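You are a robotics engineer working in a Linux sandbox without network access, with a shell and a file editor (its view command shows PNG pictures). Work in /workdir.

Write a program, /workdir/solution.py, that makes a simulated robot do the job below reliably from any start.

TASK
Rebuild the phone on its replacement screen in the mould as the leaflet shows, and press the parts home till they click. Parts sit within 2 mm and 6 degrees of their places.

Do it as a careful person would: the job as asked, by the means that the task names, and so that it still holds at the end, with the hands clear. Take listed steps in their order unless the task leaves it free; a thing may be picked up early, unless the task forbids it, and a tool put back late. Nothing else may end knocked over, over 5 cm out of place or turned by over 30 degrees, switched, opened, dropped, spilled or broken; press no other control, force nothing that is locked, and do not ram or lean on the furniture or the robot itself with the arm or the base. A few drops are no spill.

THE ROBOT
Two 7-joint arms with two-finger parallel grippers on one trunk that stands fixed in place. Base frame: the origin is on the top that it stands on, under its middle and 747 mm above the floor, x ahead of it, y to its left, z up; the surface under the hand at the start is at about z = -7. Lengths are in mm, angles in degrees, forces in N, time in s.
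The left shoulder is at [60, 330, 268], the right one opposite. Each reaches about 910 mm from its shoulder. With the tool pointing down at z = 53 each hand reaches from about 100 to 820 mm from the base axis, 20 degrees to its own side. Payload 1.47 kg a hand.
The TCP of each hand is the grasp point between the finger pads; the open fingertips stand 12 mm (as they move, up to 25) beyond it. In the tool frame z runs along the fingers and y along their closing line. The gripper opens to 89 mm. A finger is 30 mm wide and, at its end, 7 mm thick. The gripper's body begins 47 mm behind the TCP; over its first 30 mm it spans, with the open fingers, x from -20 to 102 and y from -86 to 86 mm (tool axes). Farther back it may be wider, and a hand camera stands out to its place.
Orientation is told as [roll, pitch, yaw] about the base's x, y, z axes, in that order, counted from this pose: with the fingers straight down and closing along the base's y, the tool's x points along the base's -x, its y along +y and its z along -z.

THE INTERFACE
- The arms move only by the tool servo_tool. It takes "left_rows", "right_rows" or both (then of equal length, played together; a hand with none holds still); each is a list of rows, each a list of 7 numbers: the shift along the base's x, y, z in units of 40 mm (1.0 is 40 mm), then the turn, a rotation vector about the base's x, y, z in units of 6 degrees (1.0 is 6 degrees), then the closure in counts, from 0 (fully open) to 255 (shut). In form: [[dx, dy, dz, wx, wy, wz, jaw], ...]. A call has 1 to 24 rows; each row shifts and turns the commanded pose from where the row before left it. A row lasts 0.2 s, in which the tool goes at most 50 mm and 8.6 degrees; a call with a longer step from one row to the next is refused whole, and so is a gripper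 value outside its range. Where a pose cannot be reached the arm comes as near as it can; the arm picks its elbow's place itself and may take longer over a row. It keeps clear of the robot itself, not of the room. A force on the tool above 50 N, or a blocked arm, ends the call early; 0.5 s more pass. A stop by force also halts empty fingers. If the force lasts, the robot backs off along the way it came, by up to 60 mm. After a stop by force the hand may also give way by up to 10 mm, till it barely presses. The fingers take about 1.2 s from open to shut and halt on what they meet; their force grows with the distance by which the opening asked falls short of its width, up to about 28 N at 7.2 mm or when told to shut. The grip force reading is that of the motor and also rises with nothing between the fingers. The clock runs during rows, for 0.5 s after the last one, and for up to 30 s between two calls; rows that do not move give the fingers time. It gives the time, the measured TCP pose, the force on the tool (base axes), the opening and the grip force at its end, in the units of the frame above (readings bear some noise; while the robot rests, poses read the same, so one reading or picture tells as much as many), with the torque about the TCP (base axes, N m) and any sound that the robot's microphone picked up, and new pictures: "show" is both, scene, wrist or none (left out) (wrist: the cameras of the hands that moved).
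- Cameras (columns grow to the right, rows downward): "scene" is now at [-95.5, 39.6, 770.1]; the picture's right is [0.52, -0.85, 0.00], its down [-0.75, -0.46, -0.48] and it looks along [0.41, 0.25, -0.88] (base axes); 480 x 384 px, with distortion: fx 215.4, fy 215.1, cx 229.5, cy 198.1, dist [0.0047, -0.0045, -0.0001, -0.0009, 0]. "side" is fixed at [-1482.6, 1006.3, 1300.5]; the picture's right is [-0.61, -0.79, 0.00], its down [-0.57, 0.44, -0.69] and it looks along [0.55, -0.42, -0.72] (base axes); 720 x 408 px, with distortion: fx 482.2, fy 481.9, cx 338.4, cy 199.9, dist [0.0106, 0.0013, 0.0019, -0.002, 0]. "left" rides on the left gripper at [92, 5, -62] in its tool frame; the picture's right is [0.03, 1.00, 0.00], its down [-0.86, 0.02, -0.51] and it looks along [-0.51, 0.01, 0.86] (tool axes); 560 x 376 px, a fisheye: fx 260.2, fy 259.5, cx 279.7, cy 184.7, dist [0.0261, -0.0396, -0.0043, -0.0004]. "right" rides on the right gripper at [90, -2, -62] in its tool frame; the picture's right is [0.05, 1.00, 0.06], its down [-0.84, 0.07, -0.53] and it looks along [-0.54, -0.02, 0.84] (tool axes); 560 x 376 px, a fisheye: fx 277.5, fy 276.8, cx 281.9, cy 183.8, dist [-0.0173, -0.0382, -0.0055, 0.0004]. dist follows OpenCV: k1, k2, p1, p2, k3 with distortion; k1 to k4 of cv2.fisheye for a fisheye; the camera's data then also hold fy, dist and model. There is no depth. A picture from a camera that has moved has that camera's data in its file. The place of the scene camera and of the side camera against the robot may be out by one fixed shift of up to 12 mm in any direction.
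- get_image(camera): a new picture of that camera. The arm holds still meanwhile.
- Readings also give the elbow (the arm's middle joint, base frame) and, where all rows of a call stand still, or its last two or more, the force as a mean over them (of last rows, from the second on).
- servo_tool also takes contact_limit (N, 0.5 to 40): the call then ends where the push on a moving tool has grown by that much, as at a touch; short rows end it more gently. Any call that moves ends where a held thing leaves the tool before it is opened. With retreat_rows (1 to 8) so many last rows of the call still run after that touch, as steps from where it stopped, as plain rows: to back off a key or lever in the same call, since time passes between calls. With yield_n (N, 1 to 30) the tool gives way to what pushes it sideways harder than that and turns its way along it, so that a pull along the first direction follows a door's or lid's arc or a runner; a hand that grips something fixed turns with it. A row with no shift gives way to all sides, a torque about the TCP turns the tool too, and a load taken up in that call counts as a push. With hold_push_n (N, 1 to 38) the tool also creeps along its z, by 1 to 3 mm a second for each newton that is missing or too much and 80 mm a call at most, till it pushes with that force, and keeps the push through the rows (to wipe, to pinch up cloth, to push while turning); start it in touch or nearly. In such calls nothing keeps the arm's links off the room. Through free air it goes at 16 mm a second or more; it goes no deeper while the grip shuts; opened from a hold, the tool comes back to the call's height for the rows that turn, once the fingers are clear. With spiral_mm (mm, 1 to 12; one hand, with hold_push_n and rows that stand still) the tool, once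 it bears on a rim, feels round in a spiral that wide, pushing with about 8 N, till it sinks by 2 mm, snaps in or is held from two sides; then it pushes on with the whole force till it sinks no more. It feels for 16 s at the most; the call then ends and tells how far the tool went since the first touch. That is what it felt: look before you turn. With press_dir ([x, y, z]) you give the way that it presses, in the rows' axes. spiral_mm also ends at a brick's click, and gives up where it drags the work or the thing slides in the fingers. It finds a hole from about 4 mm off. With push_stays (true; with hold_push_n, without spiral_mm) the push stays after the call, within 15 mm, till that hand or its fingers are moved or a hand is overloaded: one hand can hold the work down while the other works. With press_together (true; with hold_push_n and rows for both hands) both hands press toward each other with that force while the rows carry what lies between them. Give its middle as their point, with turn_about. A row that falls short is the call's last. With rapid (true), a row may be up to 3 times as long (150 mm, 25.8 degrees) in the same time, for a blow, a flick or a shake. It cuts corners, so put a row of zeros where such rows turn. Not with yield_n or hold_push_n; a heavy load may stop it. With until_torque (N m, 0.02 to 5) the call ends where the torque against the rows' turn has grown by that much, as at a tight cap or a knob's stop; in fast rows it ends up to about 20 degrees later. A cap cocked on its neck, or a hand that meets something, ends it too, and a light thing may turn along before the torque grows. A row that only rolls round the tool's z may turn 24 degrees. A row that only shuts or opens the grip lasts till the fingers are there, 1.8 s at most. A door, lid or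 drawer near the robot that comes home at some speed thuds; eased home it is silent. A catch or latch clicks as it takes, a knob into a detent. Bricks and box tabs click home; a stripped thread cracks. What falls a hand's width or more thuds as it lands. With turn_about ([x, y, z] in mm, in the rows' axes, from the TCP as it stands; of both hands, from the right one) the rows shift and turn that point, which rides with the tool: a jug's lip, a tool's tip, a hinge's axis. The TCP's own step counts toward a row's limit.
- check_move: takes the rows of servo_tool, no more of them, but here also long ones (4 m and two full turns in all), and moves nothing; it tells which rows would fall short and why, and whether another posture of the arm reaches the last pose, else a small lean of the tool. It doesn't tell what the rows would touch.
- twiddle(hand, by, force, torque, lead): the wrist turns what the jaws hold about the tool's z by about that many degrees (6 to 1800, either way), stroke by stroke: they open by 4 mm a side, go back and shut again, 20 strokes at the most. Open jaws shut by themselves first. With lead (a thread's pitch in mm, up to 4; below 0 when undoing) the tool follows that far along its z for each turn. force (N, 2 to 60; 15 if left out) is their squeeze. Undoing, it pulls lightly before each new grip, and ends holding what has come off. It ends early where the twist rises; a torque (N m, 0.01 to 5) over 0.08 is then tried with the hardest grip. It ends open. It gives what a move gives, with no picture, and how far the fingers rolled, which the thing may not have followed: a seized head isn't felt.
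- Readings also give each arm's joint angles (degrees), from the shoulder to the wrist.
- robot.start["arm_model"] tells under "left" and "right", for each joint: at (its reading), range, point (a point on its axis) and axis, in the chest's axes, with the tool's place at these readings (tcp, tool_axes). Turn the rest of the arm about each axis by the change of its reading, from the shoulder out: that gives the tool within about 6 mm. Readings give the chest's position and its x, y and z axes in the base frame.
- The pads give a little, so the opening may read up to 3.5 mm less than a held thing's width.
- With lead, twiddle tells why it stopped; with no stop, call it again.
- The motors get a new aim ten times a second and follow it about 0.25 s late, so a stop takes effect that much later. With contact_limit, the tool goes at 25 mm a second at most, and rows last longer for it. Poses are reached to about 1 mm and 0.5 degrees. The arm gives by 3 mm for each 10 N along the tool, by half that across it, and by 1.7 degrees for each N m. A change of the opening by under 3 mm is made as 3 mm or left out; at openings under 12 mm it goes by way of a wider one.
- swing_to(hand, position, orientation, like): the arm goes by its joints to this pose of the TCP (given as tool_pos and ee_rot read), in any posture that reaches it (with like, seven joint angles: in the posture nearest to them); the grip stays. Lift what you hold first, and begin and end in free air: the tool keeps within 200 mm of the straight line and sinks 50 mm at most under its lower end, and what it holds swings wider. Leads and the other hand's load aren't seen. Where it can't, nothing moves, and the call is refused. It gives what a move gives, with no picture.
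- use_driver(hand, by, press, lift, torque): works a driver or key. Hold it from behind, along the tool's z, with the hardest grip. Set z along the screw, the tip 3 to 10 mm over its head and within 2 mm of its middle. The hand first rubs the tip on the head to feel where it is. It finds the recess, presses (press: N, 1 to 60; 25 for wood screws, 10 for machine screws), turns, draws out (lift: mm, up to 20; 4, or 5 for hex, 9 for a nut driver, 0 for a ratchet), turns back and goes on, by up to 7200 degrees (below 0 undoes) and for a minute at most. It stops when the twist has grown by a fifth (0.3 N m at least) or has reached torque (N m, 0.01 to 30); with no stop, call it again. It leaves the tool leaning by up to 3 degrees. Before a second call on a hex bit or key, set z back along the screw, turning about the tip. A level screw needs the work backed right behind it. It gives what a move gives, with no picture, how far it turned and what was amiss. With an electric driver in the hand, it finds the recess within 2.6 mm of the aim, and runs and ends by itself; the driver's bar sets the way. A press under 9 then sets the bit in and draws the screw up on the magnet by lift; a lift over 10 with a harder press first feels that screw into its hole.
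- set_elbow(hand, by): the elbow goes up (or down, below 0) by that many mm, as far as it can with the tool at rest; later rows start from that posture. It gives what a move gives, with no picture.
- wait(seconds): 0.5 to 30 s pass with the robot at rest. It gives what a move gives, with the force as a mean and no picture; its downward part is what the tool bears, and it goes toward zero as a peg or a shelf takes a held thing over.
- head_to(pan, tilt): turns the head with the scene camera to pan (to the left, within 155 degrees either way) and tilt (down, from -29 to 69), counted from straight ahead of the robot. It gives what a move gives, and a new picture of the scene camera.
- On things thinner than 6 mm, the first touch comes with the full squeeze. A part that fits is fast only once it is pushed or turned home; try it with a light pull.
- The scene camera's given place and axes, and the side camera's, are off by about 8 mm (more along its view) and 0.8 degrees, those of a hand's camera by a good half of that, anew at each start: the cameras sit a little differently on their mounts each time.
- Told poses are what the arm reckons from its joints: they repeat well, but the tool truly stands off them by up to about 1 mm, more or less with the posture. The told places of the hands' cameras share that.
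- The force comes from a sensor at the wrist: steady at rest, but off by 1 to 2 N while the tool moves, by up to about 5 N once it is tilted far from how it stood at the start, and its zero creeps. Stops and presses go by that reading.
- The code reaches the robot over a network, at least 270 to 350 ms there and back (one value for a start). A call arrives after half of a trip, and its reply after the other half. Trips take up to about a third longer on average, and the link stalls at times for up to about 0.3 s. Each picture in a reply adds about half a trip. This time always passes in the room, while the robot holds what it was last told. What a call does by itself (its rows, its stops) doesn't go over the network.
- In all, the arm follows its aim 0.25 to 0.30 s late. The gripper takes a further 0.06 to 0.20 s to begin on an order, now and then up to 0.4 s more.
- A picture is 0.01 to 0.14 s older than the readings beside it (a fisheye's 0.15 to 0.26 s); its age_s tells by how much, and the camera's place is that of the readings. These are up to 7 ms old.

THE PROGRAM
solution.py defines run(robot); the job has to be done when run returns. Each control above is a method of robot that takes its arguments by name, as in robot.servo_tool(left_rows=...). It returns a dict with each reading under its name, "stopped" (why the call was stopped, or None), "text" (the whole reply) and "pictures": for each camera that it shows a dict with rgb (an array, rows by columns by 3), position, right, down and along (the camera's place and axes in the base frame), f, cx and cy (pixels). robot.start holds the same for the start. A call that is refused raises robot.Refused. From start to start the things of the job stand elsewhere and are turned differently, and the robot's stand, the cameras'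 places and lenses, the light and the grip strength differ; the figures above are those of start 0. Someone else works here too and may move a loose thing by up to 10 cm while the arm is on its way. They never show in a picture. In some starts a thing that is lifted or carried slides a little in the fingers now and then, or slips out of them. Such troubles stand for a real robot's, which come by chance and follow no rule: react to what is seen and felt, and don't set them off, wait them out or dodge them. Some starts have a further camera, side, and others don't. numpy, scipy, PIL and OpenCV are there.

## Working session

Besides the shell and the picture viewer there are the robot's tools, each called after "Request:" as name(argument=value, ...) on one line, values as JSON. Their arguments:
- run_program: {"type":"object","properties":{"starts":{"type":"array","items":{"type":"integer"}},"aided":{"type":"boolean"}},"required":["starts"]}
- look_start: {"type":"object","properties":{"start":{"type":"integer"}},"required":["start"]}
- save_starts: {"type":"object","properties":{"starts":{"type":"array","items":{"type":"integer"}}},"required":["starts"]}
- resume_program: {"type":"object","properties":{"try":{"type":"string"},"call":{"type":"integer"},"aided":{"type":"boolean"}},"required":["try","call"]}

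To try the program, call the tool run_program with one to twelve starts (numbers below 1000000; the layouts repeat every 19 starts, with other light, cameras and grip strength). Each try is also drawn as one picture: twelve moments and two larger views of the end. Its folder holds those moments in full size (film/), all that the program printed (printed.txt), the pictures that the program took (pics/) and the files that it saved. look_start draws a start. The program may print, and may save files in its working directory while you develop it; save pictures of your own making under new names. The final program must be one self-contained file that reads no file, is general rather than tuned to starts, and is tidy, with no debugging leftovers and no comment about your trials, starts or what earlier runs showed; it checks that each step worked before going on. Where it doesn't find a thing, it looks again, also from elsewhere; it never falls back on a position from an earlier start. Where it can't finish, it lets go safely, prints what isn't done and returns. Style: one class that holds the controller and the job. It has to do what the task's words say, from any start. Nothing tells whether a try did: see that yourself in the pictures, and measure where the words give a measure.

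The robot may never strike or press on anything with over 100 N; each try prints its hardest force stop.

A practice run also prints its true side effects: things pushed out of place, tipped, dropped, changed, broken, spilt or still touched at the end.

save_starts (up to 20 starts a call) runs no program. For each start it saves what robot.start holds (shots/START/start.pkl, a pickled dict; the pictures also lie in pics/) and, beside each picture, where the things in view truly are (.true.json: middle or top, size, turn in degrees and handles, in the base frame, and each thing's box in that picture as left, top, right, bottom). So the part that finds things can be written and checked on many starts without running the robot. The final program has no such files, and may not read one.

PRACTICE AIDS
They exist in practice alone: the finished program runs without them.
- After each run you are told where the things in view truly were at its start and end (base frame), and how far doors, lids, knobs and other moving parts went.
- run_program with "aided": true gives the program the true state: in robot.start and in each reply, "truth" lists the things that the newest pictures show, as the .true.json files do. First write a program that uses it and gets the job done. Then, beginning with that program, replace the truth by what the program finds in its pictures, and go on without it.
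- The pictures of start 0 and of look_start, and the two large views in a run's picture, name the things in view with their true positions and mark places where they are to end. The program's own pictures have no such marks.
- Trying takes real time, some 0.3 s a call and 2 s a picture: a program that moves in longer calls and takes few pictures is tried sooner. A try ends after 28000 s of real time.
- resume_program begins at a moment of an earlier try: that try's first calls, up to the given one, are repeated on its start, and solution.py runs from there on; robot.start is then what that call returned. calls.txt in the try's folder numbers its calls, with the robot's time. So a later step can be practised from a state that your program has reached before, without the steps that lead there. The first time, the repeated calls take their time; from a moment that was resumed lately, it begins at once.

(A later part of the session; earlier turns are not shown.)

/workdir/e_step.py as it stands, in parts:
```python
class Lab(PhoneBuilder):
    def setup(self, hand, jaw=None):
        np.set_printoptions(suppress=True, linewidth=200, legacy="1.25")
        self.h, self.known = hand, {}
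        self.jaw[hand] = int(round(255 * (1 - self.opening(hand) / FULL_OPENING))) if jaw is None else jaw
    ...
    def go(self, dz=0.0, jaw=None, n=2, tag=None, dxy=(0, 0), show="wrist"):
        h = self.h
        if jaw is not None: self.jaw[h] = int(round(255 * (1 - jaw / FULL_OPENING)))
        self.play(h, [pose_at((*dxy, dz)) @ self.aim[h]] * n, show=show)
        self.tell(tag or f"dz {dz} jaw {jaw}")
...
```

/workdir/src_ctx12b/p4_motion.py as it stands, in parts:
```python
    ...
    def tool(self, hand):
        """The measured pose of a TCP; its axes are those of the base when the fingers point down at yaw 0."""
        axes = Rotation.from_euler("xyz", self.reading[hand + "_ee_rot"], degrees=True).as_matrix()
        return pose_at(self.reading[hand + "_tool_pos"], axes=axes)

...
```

```bash
cd /workdir && cat src/p0_head.py src/p1_models.py src/p1b_consts.py; cat lg.sh; cat ed.py; cat final.sh
```

```text
"""Rebuilds a phone in its mould, part by part, as the leaflet shows.

Things are found by matching drawn models of them against the pictures of the
hand cameras. Lengths are in mm, angles in degrees and forces in N.
"""
import re
from contextlib import suppress
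from itertools import product
from types import SimpleNamespace

import cv2
import numpy as np
from scipy.spatial.transform import Rotation

COLOURS = {
    "plate": (123, 124, 127), "white": (176, 167, 160), "orange": (203, 107, 60), "steel": (138, 133, 127),
    "black": (30, 29, 30), "grey": (43, 42, 42), "rest": (50, 49, 52), "label": (178, 173, 172),
    "print": (105, 101, 99), "amber": (172, 100, 28), "green": (45, 77, 56), "copper": (125, 85, 58),
    "gold": (145, 117, 58), "brass": (108, 86, 40), "blue": (40, 49, 108), "cover": (44, 51, 87),
    "navy": (41, 47, 60), "lens": (33, 49, 82), "red": (126, 49, 41), "yellow": (167, 132, 41),
}
SHAPES = {
    "mould": [
        ("plate", -84.3, 84.3, -49.8, 49.8, -20, -12, 5),
        ("label", -30, 30, -47.5, -40.6, -12, -12, 0),
        ("print", -27.5, 27.5, -45.3, -42.8, -12, -12, 0),
        ("steel", -79, -73, -44.6, -38.6, -12, -11, 3),
        ("steel", -79, -73, 38.6, 44.6, -12, -11, 3),
        ("steel", 73, 79, -44.6, -38.6, -12, -11, 3),
        ("steel", 73, 79, 38.6, 44.6, -12, -11, 3),
        ("grey", -53.9, 53.9, -21.3, 21.3, -12, 0, 0),
        ("white", -52, -37.6, 29.2, 36.4, -12, 7.2, 1),
        ("white", -52, -37.6, -36.4, -29.2, -12, 7.2, 1),
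        ("white", -67.8, -60.6, 11, 22.4, -12, 7.2, 1),
        ("white", -67.8, -60.6, -22.4, -11, -12, 7.2, 1),
        ("orange", 37.6, 52, 29.2, 36.4, -12, 7.2, 1),
        ("orange", 37.6, 52, -36.4, -29.2, -12, 7.2, 1),
        ("orange", 60.6, 67.8, 11, 22.4, -12, 7.2, 1),
        ("orange", 60.6, 67.8, -22.4, -11, -12, 7.2, 1),
    ],
    "screen": [
        ("black", -60, 60, -28.5, 28.5, 0, 1.6, 7.5),
        ("steel", -59.7, 59.7, -28.2, 28.2, 1.6, 2.1, 7.2),
        ("grey", -57.3, -50.7, -19.3, 19.3, 2.1, 2.1, 0),
        ("amber", -53, 21, -16.4, -7.5, 2.1, 2.1, 0),
        ("grey", 21, 28.5, -17.3, -7, 2.1, 2.1, 0),
        ("label", -9.5, 19, 6.5, 21, 2.1, 2.1, 0),
        ("print", -5.7, 14.5, 9.5, 18.3, 2.1, 2.1, 0),
    ],
    "frame": [
        ("black", -60, 60, -28.5, 28.5, 0, 1.2, 7.5),
        ("steel", -59, 59, -27.5, 27.5, 1.2, 1.2, 6.5),
        ("grey", -25, 5.6, 9.4, 18.6, 1.2, 1.2, 0),
        ("grey", -28.9, 1.8, -18.6, -9.4, 1.2, 1.2, 0),
        ("amber", -35.8, 22.3, -3.3, 3.3, 1.2, 1.2, 0),
        ("black", -60, 60, -28.5, 28.5, 1.2, 3.2, 7.5, 1.0),
        ("black", -37.7, -36.5, -26, 26, 1.2, 3.5, 0),
        ("black", 22.9, 24.1, -26, 26, 1.2, 3.5, 0),
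        ("black", -36.5, -24.5, 24, 25, 1.2, 3.5, 0),
        ("black", -36.5, -24.5, -25, -24, 1.2, 3.5, 0),
        ("black", 10.8, 22.9, 24, 25, 1.2, 3.5, 0),
        ("black", 10.8, 22.9, -25, -24, 1.2, 3.5, 0),
        ("black", -53.2, -40.4, -26.4, -13.6, 1.2, 2.9, 6.4, 0.8),
        ("black", -56.5, -38.9, -12.8, -12, 1.2, 2.9, 0),
        ("black", 43.7, 44.5, -8, 27, 1.2, 2.9, 0),
        ("black", 44.5, 53.5, 22.4, 23.2, 1.2, 2.9, 0),
        ("black", 44.5, 56.5, 9.7, 10.5, 1.2, 2.9, 0),
        ("black", 56.3, 57.1, 10, 20.5, 1.2, 2.9, 0),
        ("black", 44.5, 56.4, 7.5, 8.3, 1.2, 2.9, 0),
        ("black", 44.5, 56.4, -8.3, -7.5, 1.2, 2.9, 0),
        ("black", 47.1, 47.9, -7.5, 7.5, 1.2, 2.9, 0),
        ("black", 55.6, 56.4, -7.5, 7.5, 1.2, 2.9, 0),
    ],
    "main board": [
        ("green", -15.6, 3, -25.5, 25.5, 0, 1.2, 0.5),
        ("green", 2, 15.6, -23.4, -9.1, 0, 1.2, 0.5),
        ("steel", -13.9, 0.9, 4, 20, 1.2, 2.2, 0),
        ("copper", -12.9, 0.1, -12, 1, 1.2, 2.2, 0),
        ("grey", 5.4, 13.1, -20.2, -12.4, 1.2, 1.8, 0),
        ("grey", -10.8, -2, -21.2, -17.3, 1.2, 1.8, 0),
        ("gold", -8.2, -4.5, -21, -17.4, 1.8, 1.8, 0),
    ],
    "camera": [
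        ("rest", -5.1, 5.1, -5.1, 5.1, 0, 1.1, 0.3),
        ("brass", -5.15, 5.15, -5.15, 5.15, 1.1, 3.2, 0.3),
        ("rest", -5.1, 5.1, -5.1, 5.1, 3.2, 3.4, 0.3),
        ("grey", -4.1, 4.1, -4.1, 4.1, 3.4, 5.2, 4.1),
        ("lens", -2.2, 2.2, -2.2, 2.2, 5.2, 5.2, 2.2),
    ],
    "earpiece": [
        ("steel", -3.5, 3.5, -6.75, 6.75, 0, 3, 0.7),
        ("red", -2, 2, -5, 5, 3, 3, 0),
    ],
    "socket board": [
        ("blue", -8.6, 8.6, -17.4, 17.4, 0, 1.2, 0.7),
        ("steel", -8.8, -1, -10.5, -1.6, 1.2, 2.1, 0),
        ("black", 3, 6.8, 2.4, 12.4, 1.2, 1.9, 0),
        ("gold", 3.8, 6, 2.9, 11.8, 1.9, 1.9, 0),
        ("label", -3.3, -1.7, 9.1, 10.1, 1.2, 1.2, 0),
        ("label", -6.5, -4.9, 5.7, 6.7, 1.2, 1.2, 0),
        ("label", -3.3, -1.7, 2.2, 3.2, 1.2, 1.2, 0),
    ],
    "motor": [
        ("steel", -4.85, 4.85, -4.85, 4.85, 0, 3, 4.85),
        ("yellow", -3.7, 3.7, -3.7, 3.7, 3, 3, 3.7),
    ],
    "loudspeaker": [
        ("black", -8.6, 8.6, -16.4, 16.4, 0, 2.8, 1.2),
        ("steel", -6.2, 6.2, -2.1, 14.2, 2.8, 2.8, 0),
        ("white", -6.2, 6.2, -13.7, -9.1, 2.8, 2.8, 0),
    ],
    "battery": [
        ("steel", -29, 29, -23.2, 23.2, 0, 4.3, 1.2),
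        ("navy", 17.3, 28.5, -22.7, 22.7, 4.3, 4.3, 0),
        ("gold", 25, 29, 2.3, 12, 4.3, 4.3, 0),
        ("label", -26, 6, -19.7, -9.9, 4.3, 4.3, 0),
        ("print", -22.5, 2, -17, -12, 4.3, 4.3, 0),
        ("print", -25.6, -1, 4.9, 8.1, 4.3, 4.3, 0),
        ("print", -25.6, -3.8, 13.9, 17.2, 4.3, 4.3, 0),
    ],
    "shield": [
        ("steel", -9.1, 9.1, -25.2, 25.2, 0, 1.5, 0.7),
        ("grey", 4.9, 9.1, -25.2, 25.2, 1.5, 1.5, 0),
        ("gold", -5, -2.4, 20, 22.6, 1.5, 1.5, 1.3),
        ("gold", -5, -2.4, -22.6, -20, 1.5, 1.5, 1.3),
        ("print", -6.3, -5.7, -16.5, 16.5, 1.5, 1.5, 0),
        ("print", 1.4, 2, -16.5, 16.5, 1.5, 1.5, 0),
    ],
    "cover": [
        ("cover", -60, 60, -28.5, 28.5, 0, 4.1, 7.5),
        ("black", 42.5, 55.8, 1.8, 23.5, 4.1, 4.4, 5),
        ("steel", 45.7, 54.1, 12.8, 21.2, 4.4, 4.4, 4.2),
        ("navy", 47.2, 52.6, 14.3, 19.7, 4.4, 4.4, 2.7),
        ("white", 47.2, 51.4, 4.5, 8.7, 4.4, 4.4, 2.1),
    ],
}
SEATS = {
    "mould": (0, 0, 0), "screen": (0, 0, 0), "frame": (0, 0, 2.1), "main board": (40.2, 0, 3.3),
    "camera": (50.4, 16.4, 3.3), "earpiece": (51.7, 0, 3.3), "socket board": (-47.3, 5.8, 3.3),
    "motor": (-46.8, -20, 3.3), "loudspeaker": (-47.3, 5.8, 5.4), "battery": (-6.8, 0, 3.3),
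    "shield": (33.9, 0, 6.0), "cover": (0, 0, 5.4),
}
ORDER = ("screen", "frame", "main board", "camera", "earpiece", "socket board", "motor", "loudspeaker",
         "battery", "shield", "cover")
SHELLS = ("screen", "frame", "cover")
UNCLIPPED = ("screen", "earpiece", "motor")
POCKETED = ("camera", "earpiece", "motor")
THIN = ("main board", "socket board", "shield")
# The angles about its long axis at which a part may come to lie when it falls.
ROLLS = {"camera": (0, 180, 90), "earpiece": (0, 180, 90), "motor": (0, 180, 90),
         "socket board": (0, 180), "loudspeaker": (0, 180), "shield": (0, 180)}
SYMMETRY = {"camera": 90, "earpiece": 180, "motor": 1}
# The weight of colour against brightness for the parts that only their colours give away.
VIVID = {"camera": 10.0, "shield": 5.0, "cover": 6.0}
# The level beyond which white is glare on a plain, glossy part.
GLOSSY = {"cover": 44}

# The tool's yaw and place on a part, the width between the pads, and how far the tips go under the part's bottom.
# The corners of a pedestal stand out beside the long edges of its part, so the grips by the ends come first.
GRIPS = {
    "screen": [(0, x, 0, 57, 3) for x in (0, -18, 18)],
    "frame": [(0, x, 0, 57, 2) for x in (0, -18, 18)],
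    "main board": [(0, -15, 0, 51, 1.7), (90, -6.3, 9, 18.6, 1.7)],
    "camera": [(0, 0, 0, 10.5, 0.6), (90, 0, 0, 10.5, 0.6)],
    "earpiece": [(90, 0, -4, 7, 0.6), (0, 0, 0, 13.5, 0.8)],
    "socket board": [(0, 0, 0, 34.8, 2), (90, 0, 0, 17.2, 1.7)],
    "motor": [(90, 0, 7, 9.7, 0.4), (0, 0, 0, 9.7, 0.4)],
    "loudspeaker": [(0, 0, 0, 32.8, 0.8), (90, 0, 0, 17.2, 0.7)],
    "battery": [(0, 0, 0, 46.4, -0.3), (90, 0, 0, 58, -0.3)],
    "shield": [(0, -12.5, 0, 50.4, 1.5), (90, 0, -4, 18.2, 1.5)],
    "cover": [(0, x, 0, 57, 0.8) for x in (0, -18, 18)],
}
# The yaw and the place of the shut fingers where they press a part and miss its neighbours.
PRESSES = {
    "frame": (0, -6, 0), "main board": (90, -6, 0), "camera": (0, -8, 0), "earpiece": (0, -10, 0),
    "socket board": (90, 0, 0), "motor": (90, 0, 8), "loudspeaker": (90, 0, 0), "shield": (90, 0, 0),
}

# Heights over the mould's pad.
MAT, TRAY, PLATE, PEDESTAL, PHONE, POST, HOVER, CARRY = -21.0, -15.5, -12.0, -7.0, 5.0, 7.2, 12.0, 16.0
# A small part turns over as it falls from here, where its middle is just beyond the edge of one of the mould's posts.
BRINK = (44.8, 38.3)
# A part that stands on its side falls on its back when it is let go at this slope.
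TOPPLE = 35.0

HANDS = ("left", "right")
OTHER = {"left": "right", "right": "left"}
SIDE = {"left": 1, "right": -1}
FULL_OPENING = 88.8
FINGER_WIDTH, FINGER_END = 30.0, 7.0
# The wrist's height over the TCP, and its distances from its own and from the other arm's base.
WRIST_HEIGHT, NEAREST, FARTHEST, NEAREST_OTHER = 225.0, 210.0, 715.0, 202.0
MOUNT_SPREAD = (6.0, 6.0, 6.0, 0.5, 0.5, 0.5)
ARM_WOBBLE = (0.15, 0.15, 0.15, 0.06, 0.06, 0.06, 0.0)
LIKE, SURE, VERY_LIKE = 0.55, 0.68, 0.75
# The lean of fingers that push a part from behind, and how deep those that drag it by its top are aimed.
WEDGE, SLIDE_DEPTH = 25.0, 1.5
LIGHT_PRESS, FULL_PRESS = 8.0, 37.0
# What a move that fails, or a fit that goes astray, may raise.
SETBACKS = (RuntimeError, ValueError, cv2.error)
#!/bin/bash
# lg.sh RUN [from-part] [to-part]   env W=width, N=max lines per part
f=$(ls -d /workdir/runs/$1)/log.txt
sed -E 's/ +\| [0-9.]+ (stopped: )?touch.*//; s/ +\| [0-9.]+ / |/; s/  +/ /g; s/\[ /[/g; s/ \]/]/g; s/off guess //; s/(^| |\[|-)0\./\1./g; s/locate [a-z ]*(l|r)(eft|ight)/L \1/; s/stopped in row [0-9]+ \([a-z]+ hand\): //; s/; the commanded.*//; s/ \(the readings.*//; s/Trying again/TA/; s/ phone \[[^]]*\]//; s/, /,/g; s/last look/ll/' $f | grep -v '^\s*$' | grep -v 'can: row 1$\|^ elbow' | awk -v a="== $2" -v b="== $3" -v n=${N:-1000} 'BEGIN{p=(a=="== ")} /^==/{k=0} b!="== "&&index($0,b)==1{if(p)exit} a!="== "&&index($0,a)==1{p=1} p&&k++<n' | cut -c1-${W:-150}
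import glob
def _f(p): return glob.glob(f'/workdir/src/{p}_*.py')[0]
def sub(p,a,b,new):
    p=_f(p); s=open(p).read(); i=s.index(a); j=s.index(b,i) if b else len(s); open(p,'w').write(s[:i]+new+s[j:])
def rep(p,a,b):
    p=_f(p); s=open(p).read(); assert a in s,a; open(p,'w').write(s.replace(a,b))
#!/bin/bash
# final.sh -> solution.py without DEV lines
cd /workdir; cat src/p*.py | grep -v '# DEV$' > solution.py; python3 -m py_compile solution.py && echo built $(wc -l < solution.py) lines
awk 'length > 120 {print FILENAME": "FNR": "length}' solution.py; grep -n "DEV\|pickle\|open(\|truth" solution.py; python3 lint.py
```

```bash
cd /workdir && ls runs | tail -20; ./lg.sh 062*3002* motor battery | head -40; sed -n 360,376p runs/062*3002*/calls.txt | cut -c1-220
```

```text
059_start1034
059_start2003
059_start2008
059_start2022
060_start1029
061_start1029
062_start3002
062_start3003
062_start3004
062_start3005
062_start3007
062_start3009
062_start3010
062_start3011
062_start3013
062_start3015
062_start3016
062_start3024
063_start3007
064_start3007
== motor 905.1
 L l {0: .92} 2 [2.1 2.1 .6 . -. 2.2] z -6.49
 way left (0,180,0,285,0,0,4.3,0) 3.6 risk .0 r 455 221
 ll .78 1.0 [-.15 -.61 .] grip False [-.24 -.54 -.75] 9.6 9.6 [-.5 .6 -.1] lifted 9.6 [.1 -.1 -.2]
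 held .69 .77 [.03 -1.07 .02 . . .] put 0 False [-.02 . .13] fall 5.1
 L l {0: .88,90: .03,180: .07} 6 [-1.9 .1 -.5 4. 17.8 -.2] z 3.98
 offset [-1.8 .27 .71 3.99 17.8 -.16]
 rest ('left',4) -1.0 touch 25 -1.22 slid [-3.3 . -.] [-3.6 -.2 -1.8 -.1] [. .3 -.5]
 L l {0: .87,90: -.08,180: .03} 6 [.4 -. -1.3 . . -12.2] z 2.86
 offset [.29 .07 -.4 -.01 . -.14]
 rest ('left',2) .0 touch 0 .49 pressed [-1. . 10.] [-.38 -.12 .19] False
 L l {0: .84,90: -.48,180: -.37} 6 [. -.3 -.1 -. . -12.7] z 2.73
 offset [.42 -.32 -.53 -.01 .01 .22]
== loudspeaker 1050.6
 L l {0: .92} 2 [-.4 -2.2 .7 -. . 3.3] z -6.35
 way left (0,0,0,0,0,0,2.6,0) 1.3 risk .0 r 243 240
 ll .94 1.0 [.55 -.06 -.21] grip False [-.12 .08 .36] 32.5 32.3 [-.3 .7 .4] lifted 32.3 [. .1 .1]
 held .7 .89 [1.6 -.23 -.2 -. . -.47] put 0 True [.19 -1.35 -.19] fall 2.1
 L l {0: .84,180: .07} 4 [.3 -.5 -.8 . . -.3] z 5.77
 offset [-.35 -.24 .43 -.01 .01 -.4]
 rest ('left',2) .0 touch 0 1.65 |heard: snap
pressed [-2. -1. 20.] [.33 -.11 .05] True
 L l {0: .83,180: .08} 4 [.4 .5 -1.2 . . -.1] z 4.88
 offset [.12 -.07 -.46 -.02 .01 -.58]
360 1082.8 s servo_tool
361 1085.5 s servo_tool
362 1087.0 s servo_tool
363 1088.3 s servo_tool
364 1090.2 s servo_tool
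365 1092.1 s servo_tool
366 1097.8 s servo_tool
367 1100.7 s servo_tool
368 1102.6 s servo_tool
369 1104.5 s servo_tool
370 1106.0 s servo_tool
371 1107.5 s servo_tool
372 1109.7 s servo_tool
373 1115.6 s servo_tool
374 1116.9 s servo_tool
375 1120.1 s check_move
376 1122.0 s servo_tool
```

```bash
cd /workdir && cat e_step.py e_s.py mk.sh; cat tr.py
```

```text
class Lab(PhoneBuilder):
    def setup(self, hand, jaw=None):
        np.set_printoptions(suppress=True, linewidth=200, legacy="1.25")
        self.h, self.known = hand, {}
        self.jaw[hand] = int(round(255 * (1 - self.opening(hand) / FULL_OPENING))) if jaw is None else jaw
    def tell(self, tag):
        h, news = self.h, []
        for t in self.reading.get("truth") or []:
            v = np.r_[t["centre"], t["yaw"] / 3, t["tilt"] / 2]
            if t["name"] in self.known and np.abs(v - self.known[t["name"]]).max() > 1.1:
                news.append((t["name"][-9:], t["centre"], t["yaw"], t["tilt"])); self.known[t["name"]] = v
            self.known.setdefault(t["name"], v)
        print(tag, self.tool(h)[:3, 3], self.opening(h), self.force(h), *news)
    def go(self, dz=0.0, jaw=None, n=2, tag=None, dxy=(0, 0), show="wrist"):
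        h = self.h
        if jaw is not None: self.jaw[h] = int(round(255 * (1 - jaw / FULL_OPENING)))
        self.play(h, [pose_at((*dxy, dz)) @ self.aim[h]] * n, show=show)
        self.tell(tag or f"dz {dz} jaw {jaw}")
def run(robot):
    script(Lab(robot))
    raise SystemExit("experiment")
def script(B):
    B.setup("right", 255); B.go()
    print([(t["name"][-9:], t["centre"], t["tilt"]) for t in B.reading["truth"]], B.joints("right"), B.reading["right_elbow"], B.joints("left"), B.tool("left")[:3, 3])
    for _ in range(4): B.go(5.0)
#!/bin/bash
cd /workdir; cat src/p*.py > solution.py
for f in "$@"; do python3 -c "
import sys; from dev import NAMES
print(open('$f').read().replace('__NAMES__', repr(NAMES)))" >> solution.py; done
python3 -m py_compile solution.py && echo built
# tr.py RUN name [max]: true pose of a thing (mould axes) whenever it changes
from rec import *
R=pickle.load(open(glob.glob('runs/'+sys.argv[1]+'*')[0]+'/records.pkl','rb')); last=None; n=0
for i,r in enumerate(R):
    for t in r['truth'] or []:
        if t['name']==NAMES.get(sys.argv[2],sys.argv[2]):
            v=np.r_[t['centre'],t['tilt']/3,t['yaw']/4]
            if last is None or np.abs(v-last).max()>1.5:
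                print(i,r['clock'],r['tag'],r['name'],'|',t['centre'],S.carry(np.linalg.inv(r['mould']),t['centre']).round(),t['yaw'],t['tilt']); last=v; n+=1
                if len(sys.argv)>3 and n>=int(sys.argv[3]): sys.exit()
```

```bash
cd /workdir && cat > e_s.py <<'EOF'
def script(B):
    B.setup("left", 255); B.go()
    show = lambda: print([(t["name"][-9:], t["centre"], t["tilt"]) for t in B.reading["truth"] if any(k in t["name"] for k in ("motor", "loudsp", "frame"))])
    show(); print(B.tool("left").round(3))
    B.go(jaw=39.3); show()
    B.go(3.0); show()
    B.go(6.0); show()
    B.go(10.0); show()
EOF
./mk.sh e_step.py e_s.py; python3 tr.py 062_start3002 motor 8
```

```text
built
4 179.8 survey None | [295.0, -57.0, 10.0] [341.   8.  -4.] 88.0 0
39 964.6 held motor | [274.0, 330.0, 31.0] [-46. -20.  17.] 70.0 0
40 989.7 locate motor | [275.0, 332.0, 20.0] [-48. -19.   6.] 73.0 13
41 1022.4 locate motor | [275.0, 330.0, 19.0] [-46. -19.   5.] 74.0 0
46 1116.9 locate loudspeaker | [138.0, 364.0, -6.0] [ -77. -156.  -20.] 49.0 0
```

Request:
resume_program(try="062_start3002", call=368, aided=true)

```text
start 3002: the program crashed; ended at 1110 s after 5 calls; force stops 0; side effects: none; picture: runs/065_start3002/film.png
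truly, at the start (base frame, mm): replacement screen middle [263.0, 535.0, 10.0], turned 166.0 degrees; small earpiece middle [193.0, -14.0, 10.0], turned 91.0 degrees; coin motor middle [295.0, -57.0, 10.0], turned 88.0 degrees; middle frame middle [247.0, 445.0, 10.0], turned 145.0 degrees; green main board middle [267.0, 38.0, 10.0], turned -52.0 degrees; square camera middle [214.0, -66.0, 11.0], turned -93.0 degrees; blue socket board middle [174.0, 45.0, 10.0], turned 126.0 degrees; black loudspeaker middle [159.0, 108.0, 10.0], turned 101.0 degrees; flat battery middle [241.0, 114.0, 11.0], turned -73.0 degrees; steel shield middle [283.0, -13.0, 9.0], turned -84.0 degrees; blue rear cover middle [280.0, 618.0, 7.0], turned -17.0 degrees; leaflet middle [536.0, 251.0, 117.0], turned -73.0 degrees; component rest middle [225.0, 30.0, 1.0], turned -73.0 degrees; shell rest middle [262.0, 531.0, 1.0], turned -102.0 degrees
truly, at the end (base frame, mm): replacement screen middle [294.0, 284.0, 15.0], turned -91.0 degrees; small earpiece middle [293.0, 233.0, 19.0], turned -91.0 degrees; coin motor middle [274.0, 330.0, 19.0], turned 73.0 degrees; middle frame middle [294.0, 284.0, 18.0], turned -91.0 degrees; green main board middle [294.0, 244.0, 19.0], turned -89.0 degrees; square camera middle [310.0, 234.0, 20.0], turned 180.0 degrees; blue socket board middle [300.0, 331.0, 19.0], turned -91.0 degrees; black loudspeaker middle [300.0, 333.0, 23.0], turned -90.0 degrees; flat battery middle [241.0, 115.0, 11.0], turned -73.0 degrees; steel shield middle [283.0, -13.0, 9.0], turned -84.0 degrees; blue rear cover middle [280.0, 618.0, 7.0], turned -17.0 degrees; shell rest middle [262.0, 532.0, 1.0], turned -102.0 degrees; leaflet middle [536.0, 251.0, 117.0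], turned -73.0 degrees; component rest middle [225.0, 30.0, 1.0], turned -73.0 degrees
dz 0.0 jaw None [300.5 332.9  51.1] 32.3 [-0.3  0.3 -0.2]
[('oin motor', [274.0, 330.0, 19.0], 0), ('dle frame', [294.0, 284.0, 18.0], 0), ('udspeaker', [300.0, 333.0, 29.0], 0)]
[[ -0.012   1.      0.    300.5  ]
 [ -1.     -0.012   0.005 332.9  ]
 [  0.005   0.      1.     51.1  ]
 [  0.      0.      0.      1.   ]]
dz 0.0 jaw 39.3 [300.5 332.9  51.1] 39.7 [-0.1  0.5 -0.1] ('udspeaker', [300.0, 333.0, 23.0], -90.0, 0)
[('oin motor', [274.0, 330.0, 19.0], 0), ('dle frame', [294.0, 284.0, 18.0], 0), ('udspeaker', [300.0, 333.0, 23.0], 0)]
dz 3.0 jaw None [300.1 333.   54.2] 39.7 [-0.2  0.5 -0.2]
[('oin motor', [274.0, 330.0, 19.0], 0), ('dle frame', [294.0, 284.0, 18.0], 0), ('udspeaker', [300.0, 333.0, 23.0], 0)]
dz 6.0 jaw None [300.1 333.1  59.7] 39.7 [-0.1  0.6 -0.2]
[('oin motor', [274.0, 330.0, 19.0], 0), ('dle frame', [294.0, 284.0, 18.0], 0), ('udspeaker', [300.0, 333.0, 23.0], 0)]
dz 10.0 jaw None [300.5 333.5  69.6] 39.7 [0.1 0.8 0.3]
[('oin motor', [274.0, 330.0, 19.0], 0), ('dle frame', [294.0, 284.0, 18.0], 0), ('udspeaker', [300.0, 333.0, 23.0], 0)]
experiment
```

Request:
resume_program(try="062_start3002", call=369, aided=true)

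```text
start 3002: the program crashed; ended at 1112 s after 5 calls; force stops 0; side effects: none; picture: runs/066_start3002/film.png
truly, at the start (base frame, mm): replacement screen middle [263.0, 535.0, 10.0], turned 166.0 degrees; small earpiece middle [193.0, -14.0, 10.0], turned 91.0 degrees; coin motor middle [295.0, -57.0, 10.0], turned 88.0 degrees; middle frame middle [247.0, 445.0, 10.0], turned 145.0 degrees; green main board middle [267.0, 38.0, 10.0], turned -52.0 degrees; square camera middle [214.0, -66.0, 11.0], turned -93.0 degrees; blue socket board middle [174.0, 45.0, 10.0], turned 126.0 degrees; black loudspeaker middle [159.0, 108.0, 10.0], turned 101.0 degrees; flat battery middle [241.0, 114.0, 11.0], turned -73.0 degrees; steel shield middle [283.0, -13.0, 9.0], turned -84.0 degrees; blue rear cover middle [280.0, 618.0, 7.0], turned -17.0 degrees; leaflet middle [536.0, 251.0, 117.0], turned -73.0 degrees; component rest middle [225.0, 30.0, 1.0], turned -73.0 degrees; shell rest middle [262.0, 531.0, 1.0], turned -102.0 degrees
truly, at the end (base frame, mm): replacement screen middle [294.0, 284.0, 15.0], turned -91.0 degrees; small earpiece middle [187.0, 218.0, -6.0], turned 146.0 degrees; coin motor middle [138.0, 364.0, -6.0], turned 49.0 degrees; middle frame middle [294.0, 284.0, 18.0], turned -91.0 degrees; green main board middle [293.0, 244.0, 19.0], turned -90.0 degrees; square camera middle [309.0, 234.0, 20.0], turned 180.0 degrees; blue socket board middle [300.0, 331.0, 19.0], turned -91.0 degrees; black loudspeaker middle [300.0, 331.0, 23.0], turned -91.0 degrees; flat battery middle [241.0, 115.0, 11.0], turned -73.0 degrees; steel shield middle [283.0, -13.0, 9.0], turned -84.0 degrees; blue rear cover middle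 [280.0, 618.0, 7.0], turned -17.0 degrees; shell rest middle [262.0, 532.0, 1.0], turned -102.0 degrees; leaflet middle [536.0, 251.0, 117.0], turned -73.0 degrees; component rest middle [225.0, 30.0, 1.0], turned -73.0 degrees
dz 0.0 jaw None [300.6 332.1  46.7] 32.3 [-0.3 -3.3  0.8]
[('oin motor', [138.0, 364.0, -6.0], 0), ('dle frame', [294.0, 284.0, 19.0], 0), ('udspeaker', [300.0, 332.0, 25.0], 0)]
[[ -0.014   1.      0.002 300.6  ]
 [ -1.     -0.014   0.007 332.1  ]
 [  0.007  -0.002   1.     46.7  ]
 [  0.      0.      0.      1.   ]]
dz 0.0 jaw 39.3 [300.1 333.   46.5] 39.7 [-0.1  0.5  0.2] ('re camera', [309.0, 234.0, 20.0], 180.0, 0) ('udspeaker', [300.0, 331.0, 23.0], -91.0, 0)
[('oin motor', [138.0, 364.0, -6.0], 0), ('dle frame', [294.0, 284.0, 18.0], 0), ('udspeaker', [300.0, 331.0, 23.0], 0)]
dz 3.0 jaw None [301.2 332.6  49.8] 39.7 [-0.1  0.7 -0.3]
[('oin motor', [138.0, 364.0, -6.0], 0), ('dle frame', [294.0, 284.0, 18.0], 0), ('udspeaker', [300.0, 331.0, 23.0], 0)]
dz 6.0 jaw None [300.7 332.7  55.5] 39.7 [-0.2  0.7  0.2]
[('oin motor', [138.0, 364.0, -6.0], 0), ('dle frame', [294.0, 284.0, 18.0], 0), ('udspeaker', [300.0, 331.0, 23.0], 0)]
dz 10.0 jaw None [299.6 332.6  65.9] 39.7 [ 0.   0.4 -0.1]
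[('oin motor', [138.0, 364.0, -6.0], 0), ('dle frame', [294.0, 284.0, 18.0], 0), ('udspeaker', [300.0, 331.0, 23.0], 0)]
experiment
```

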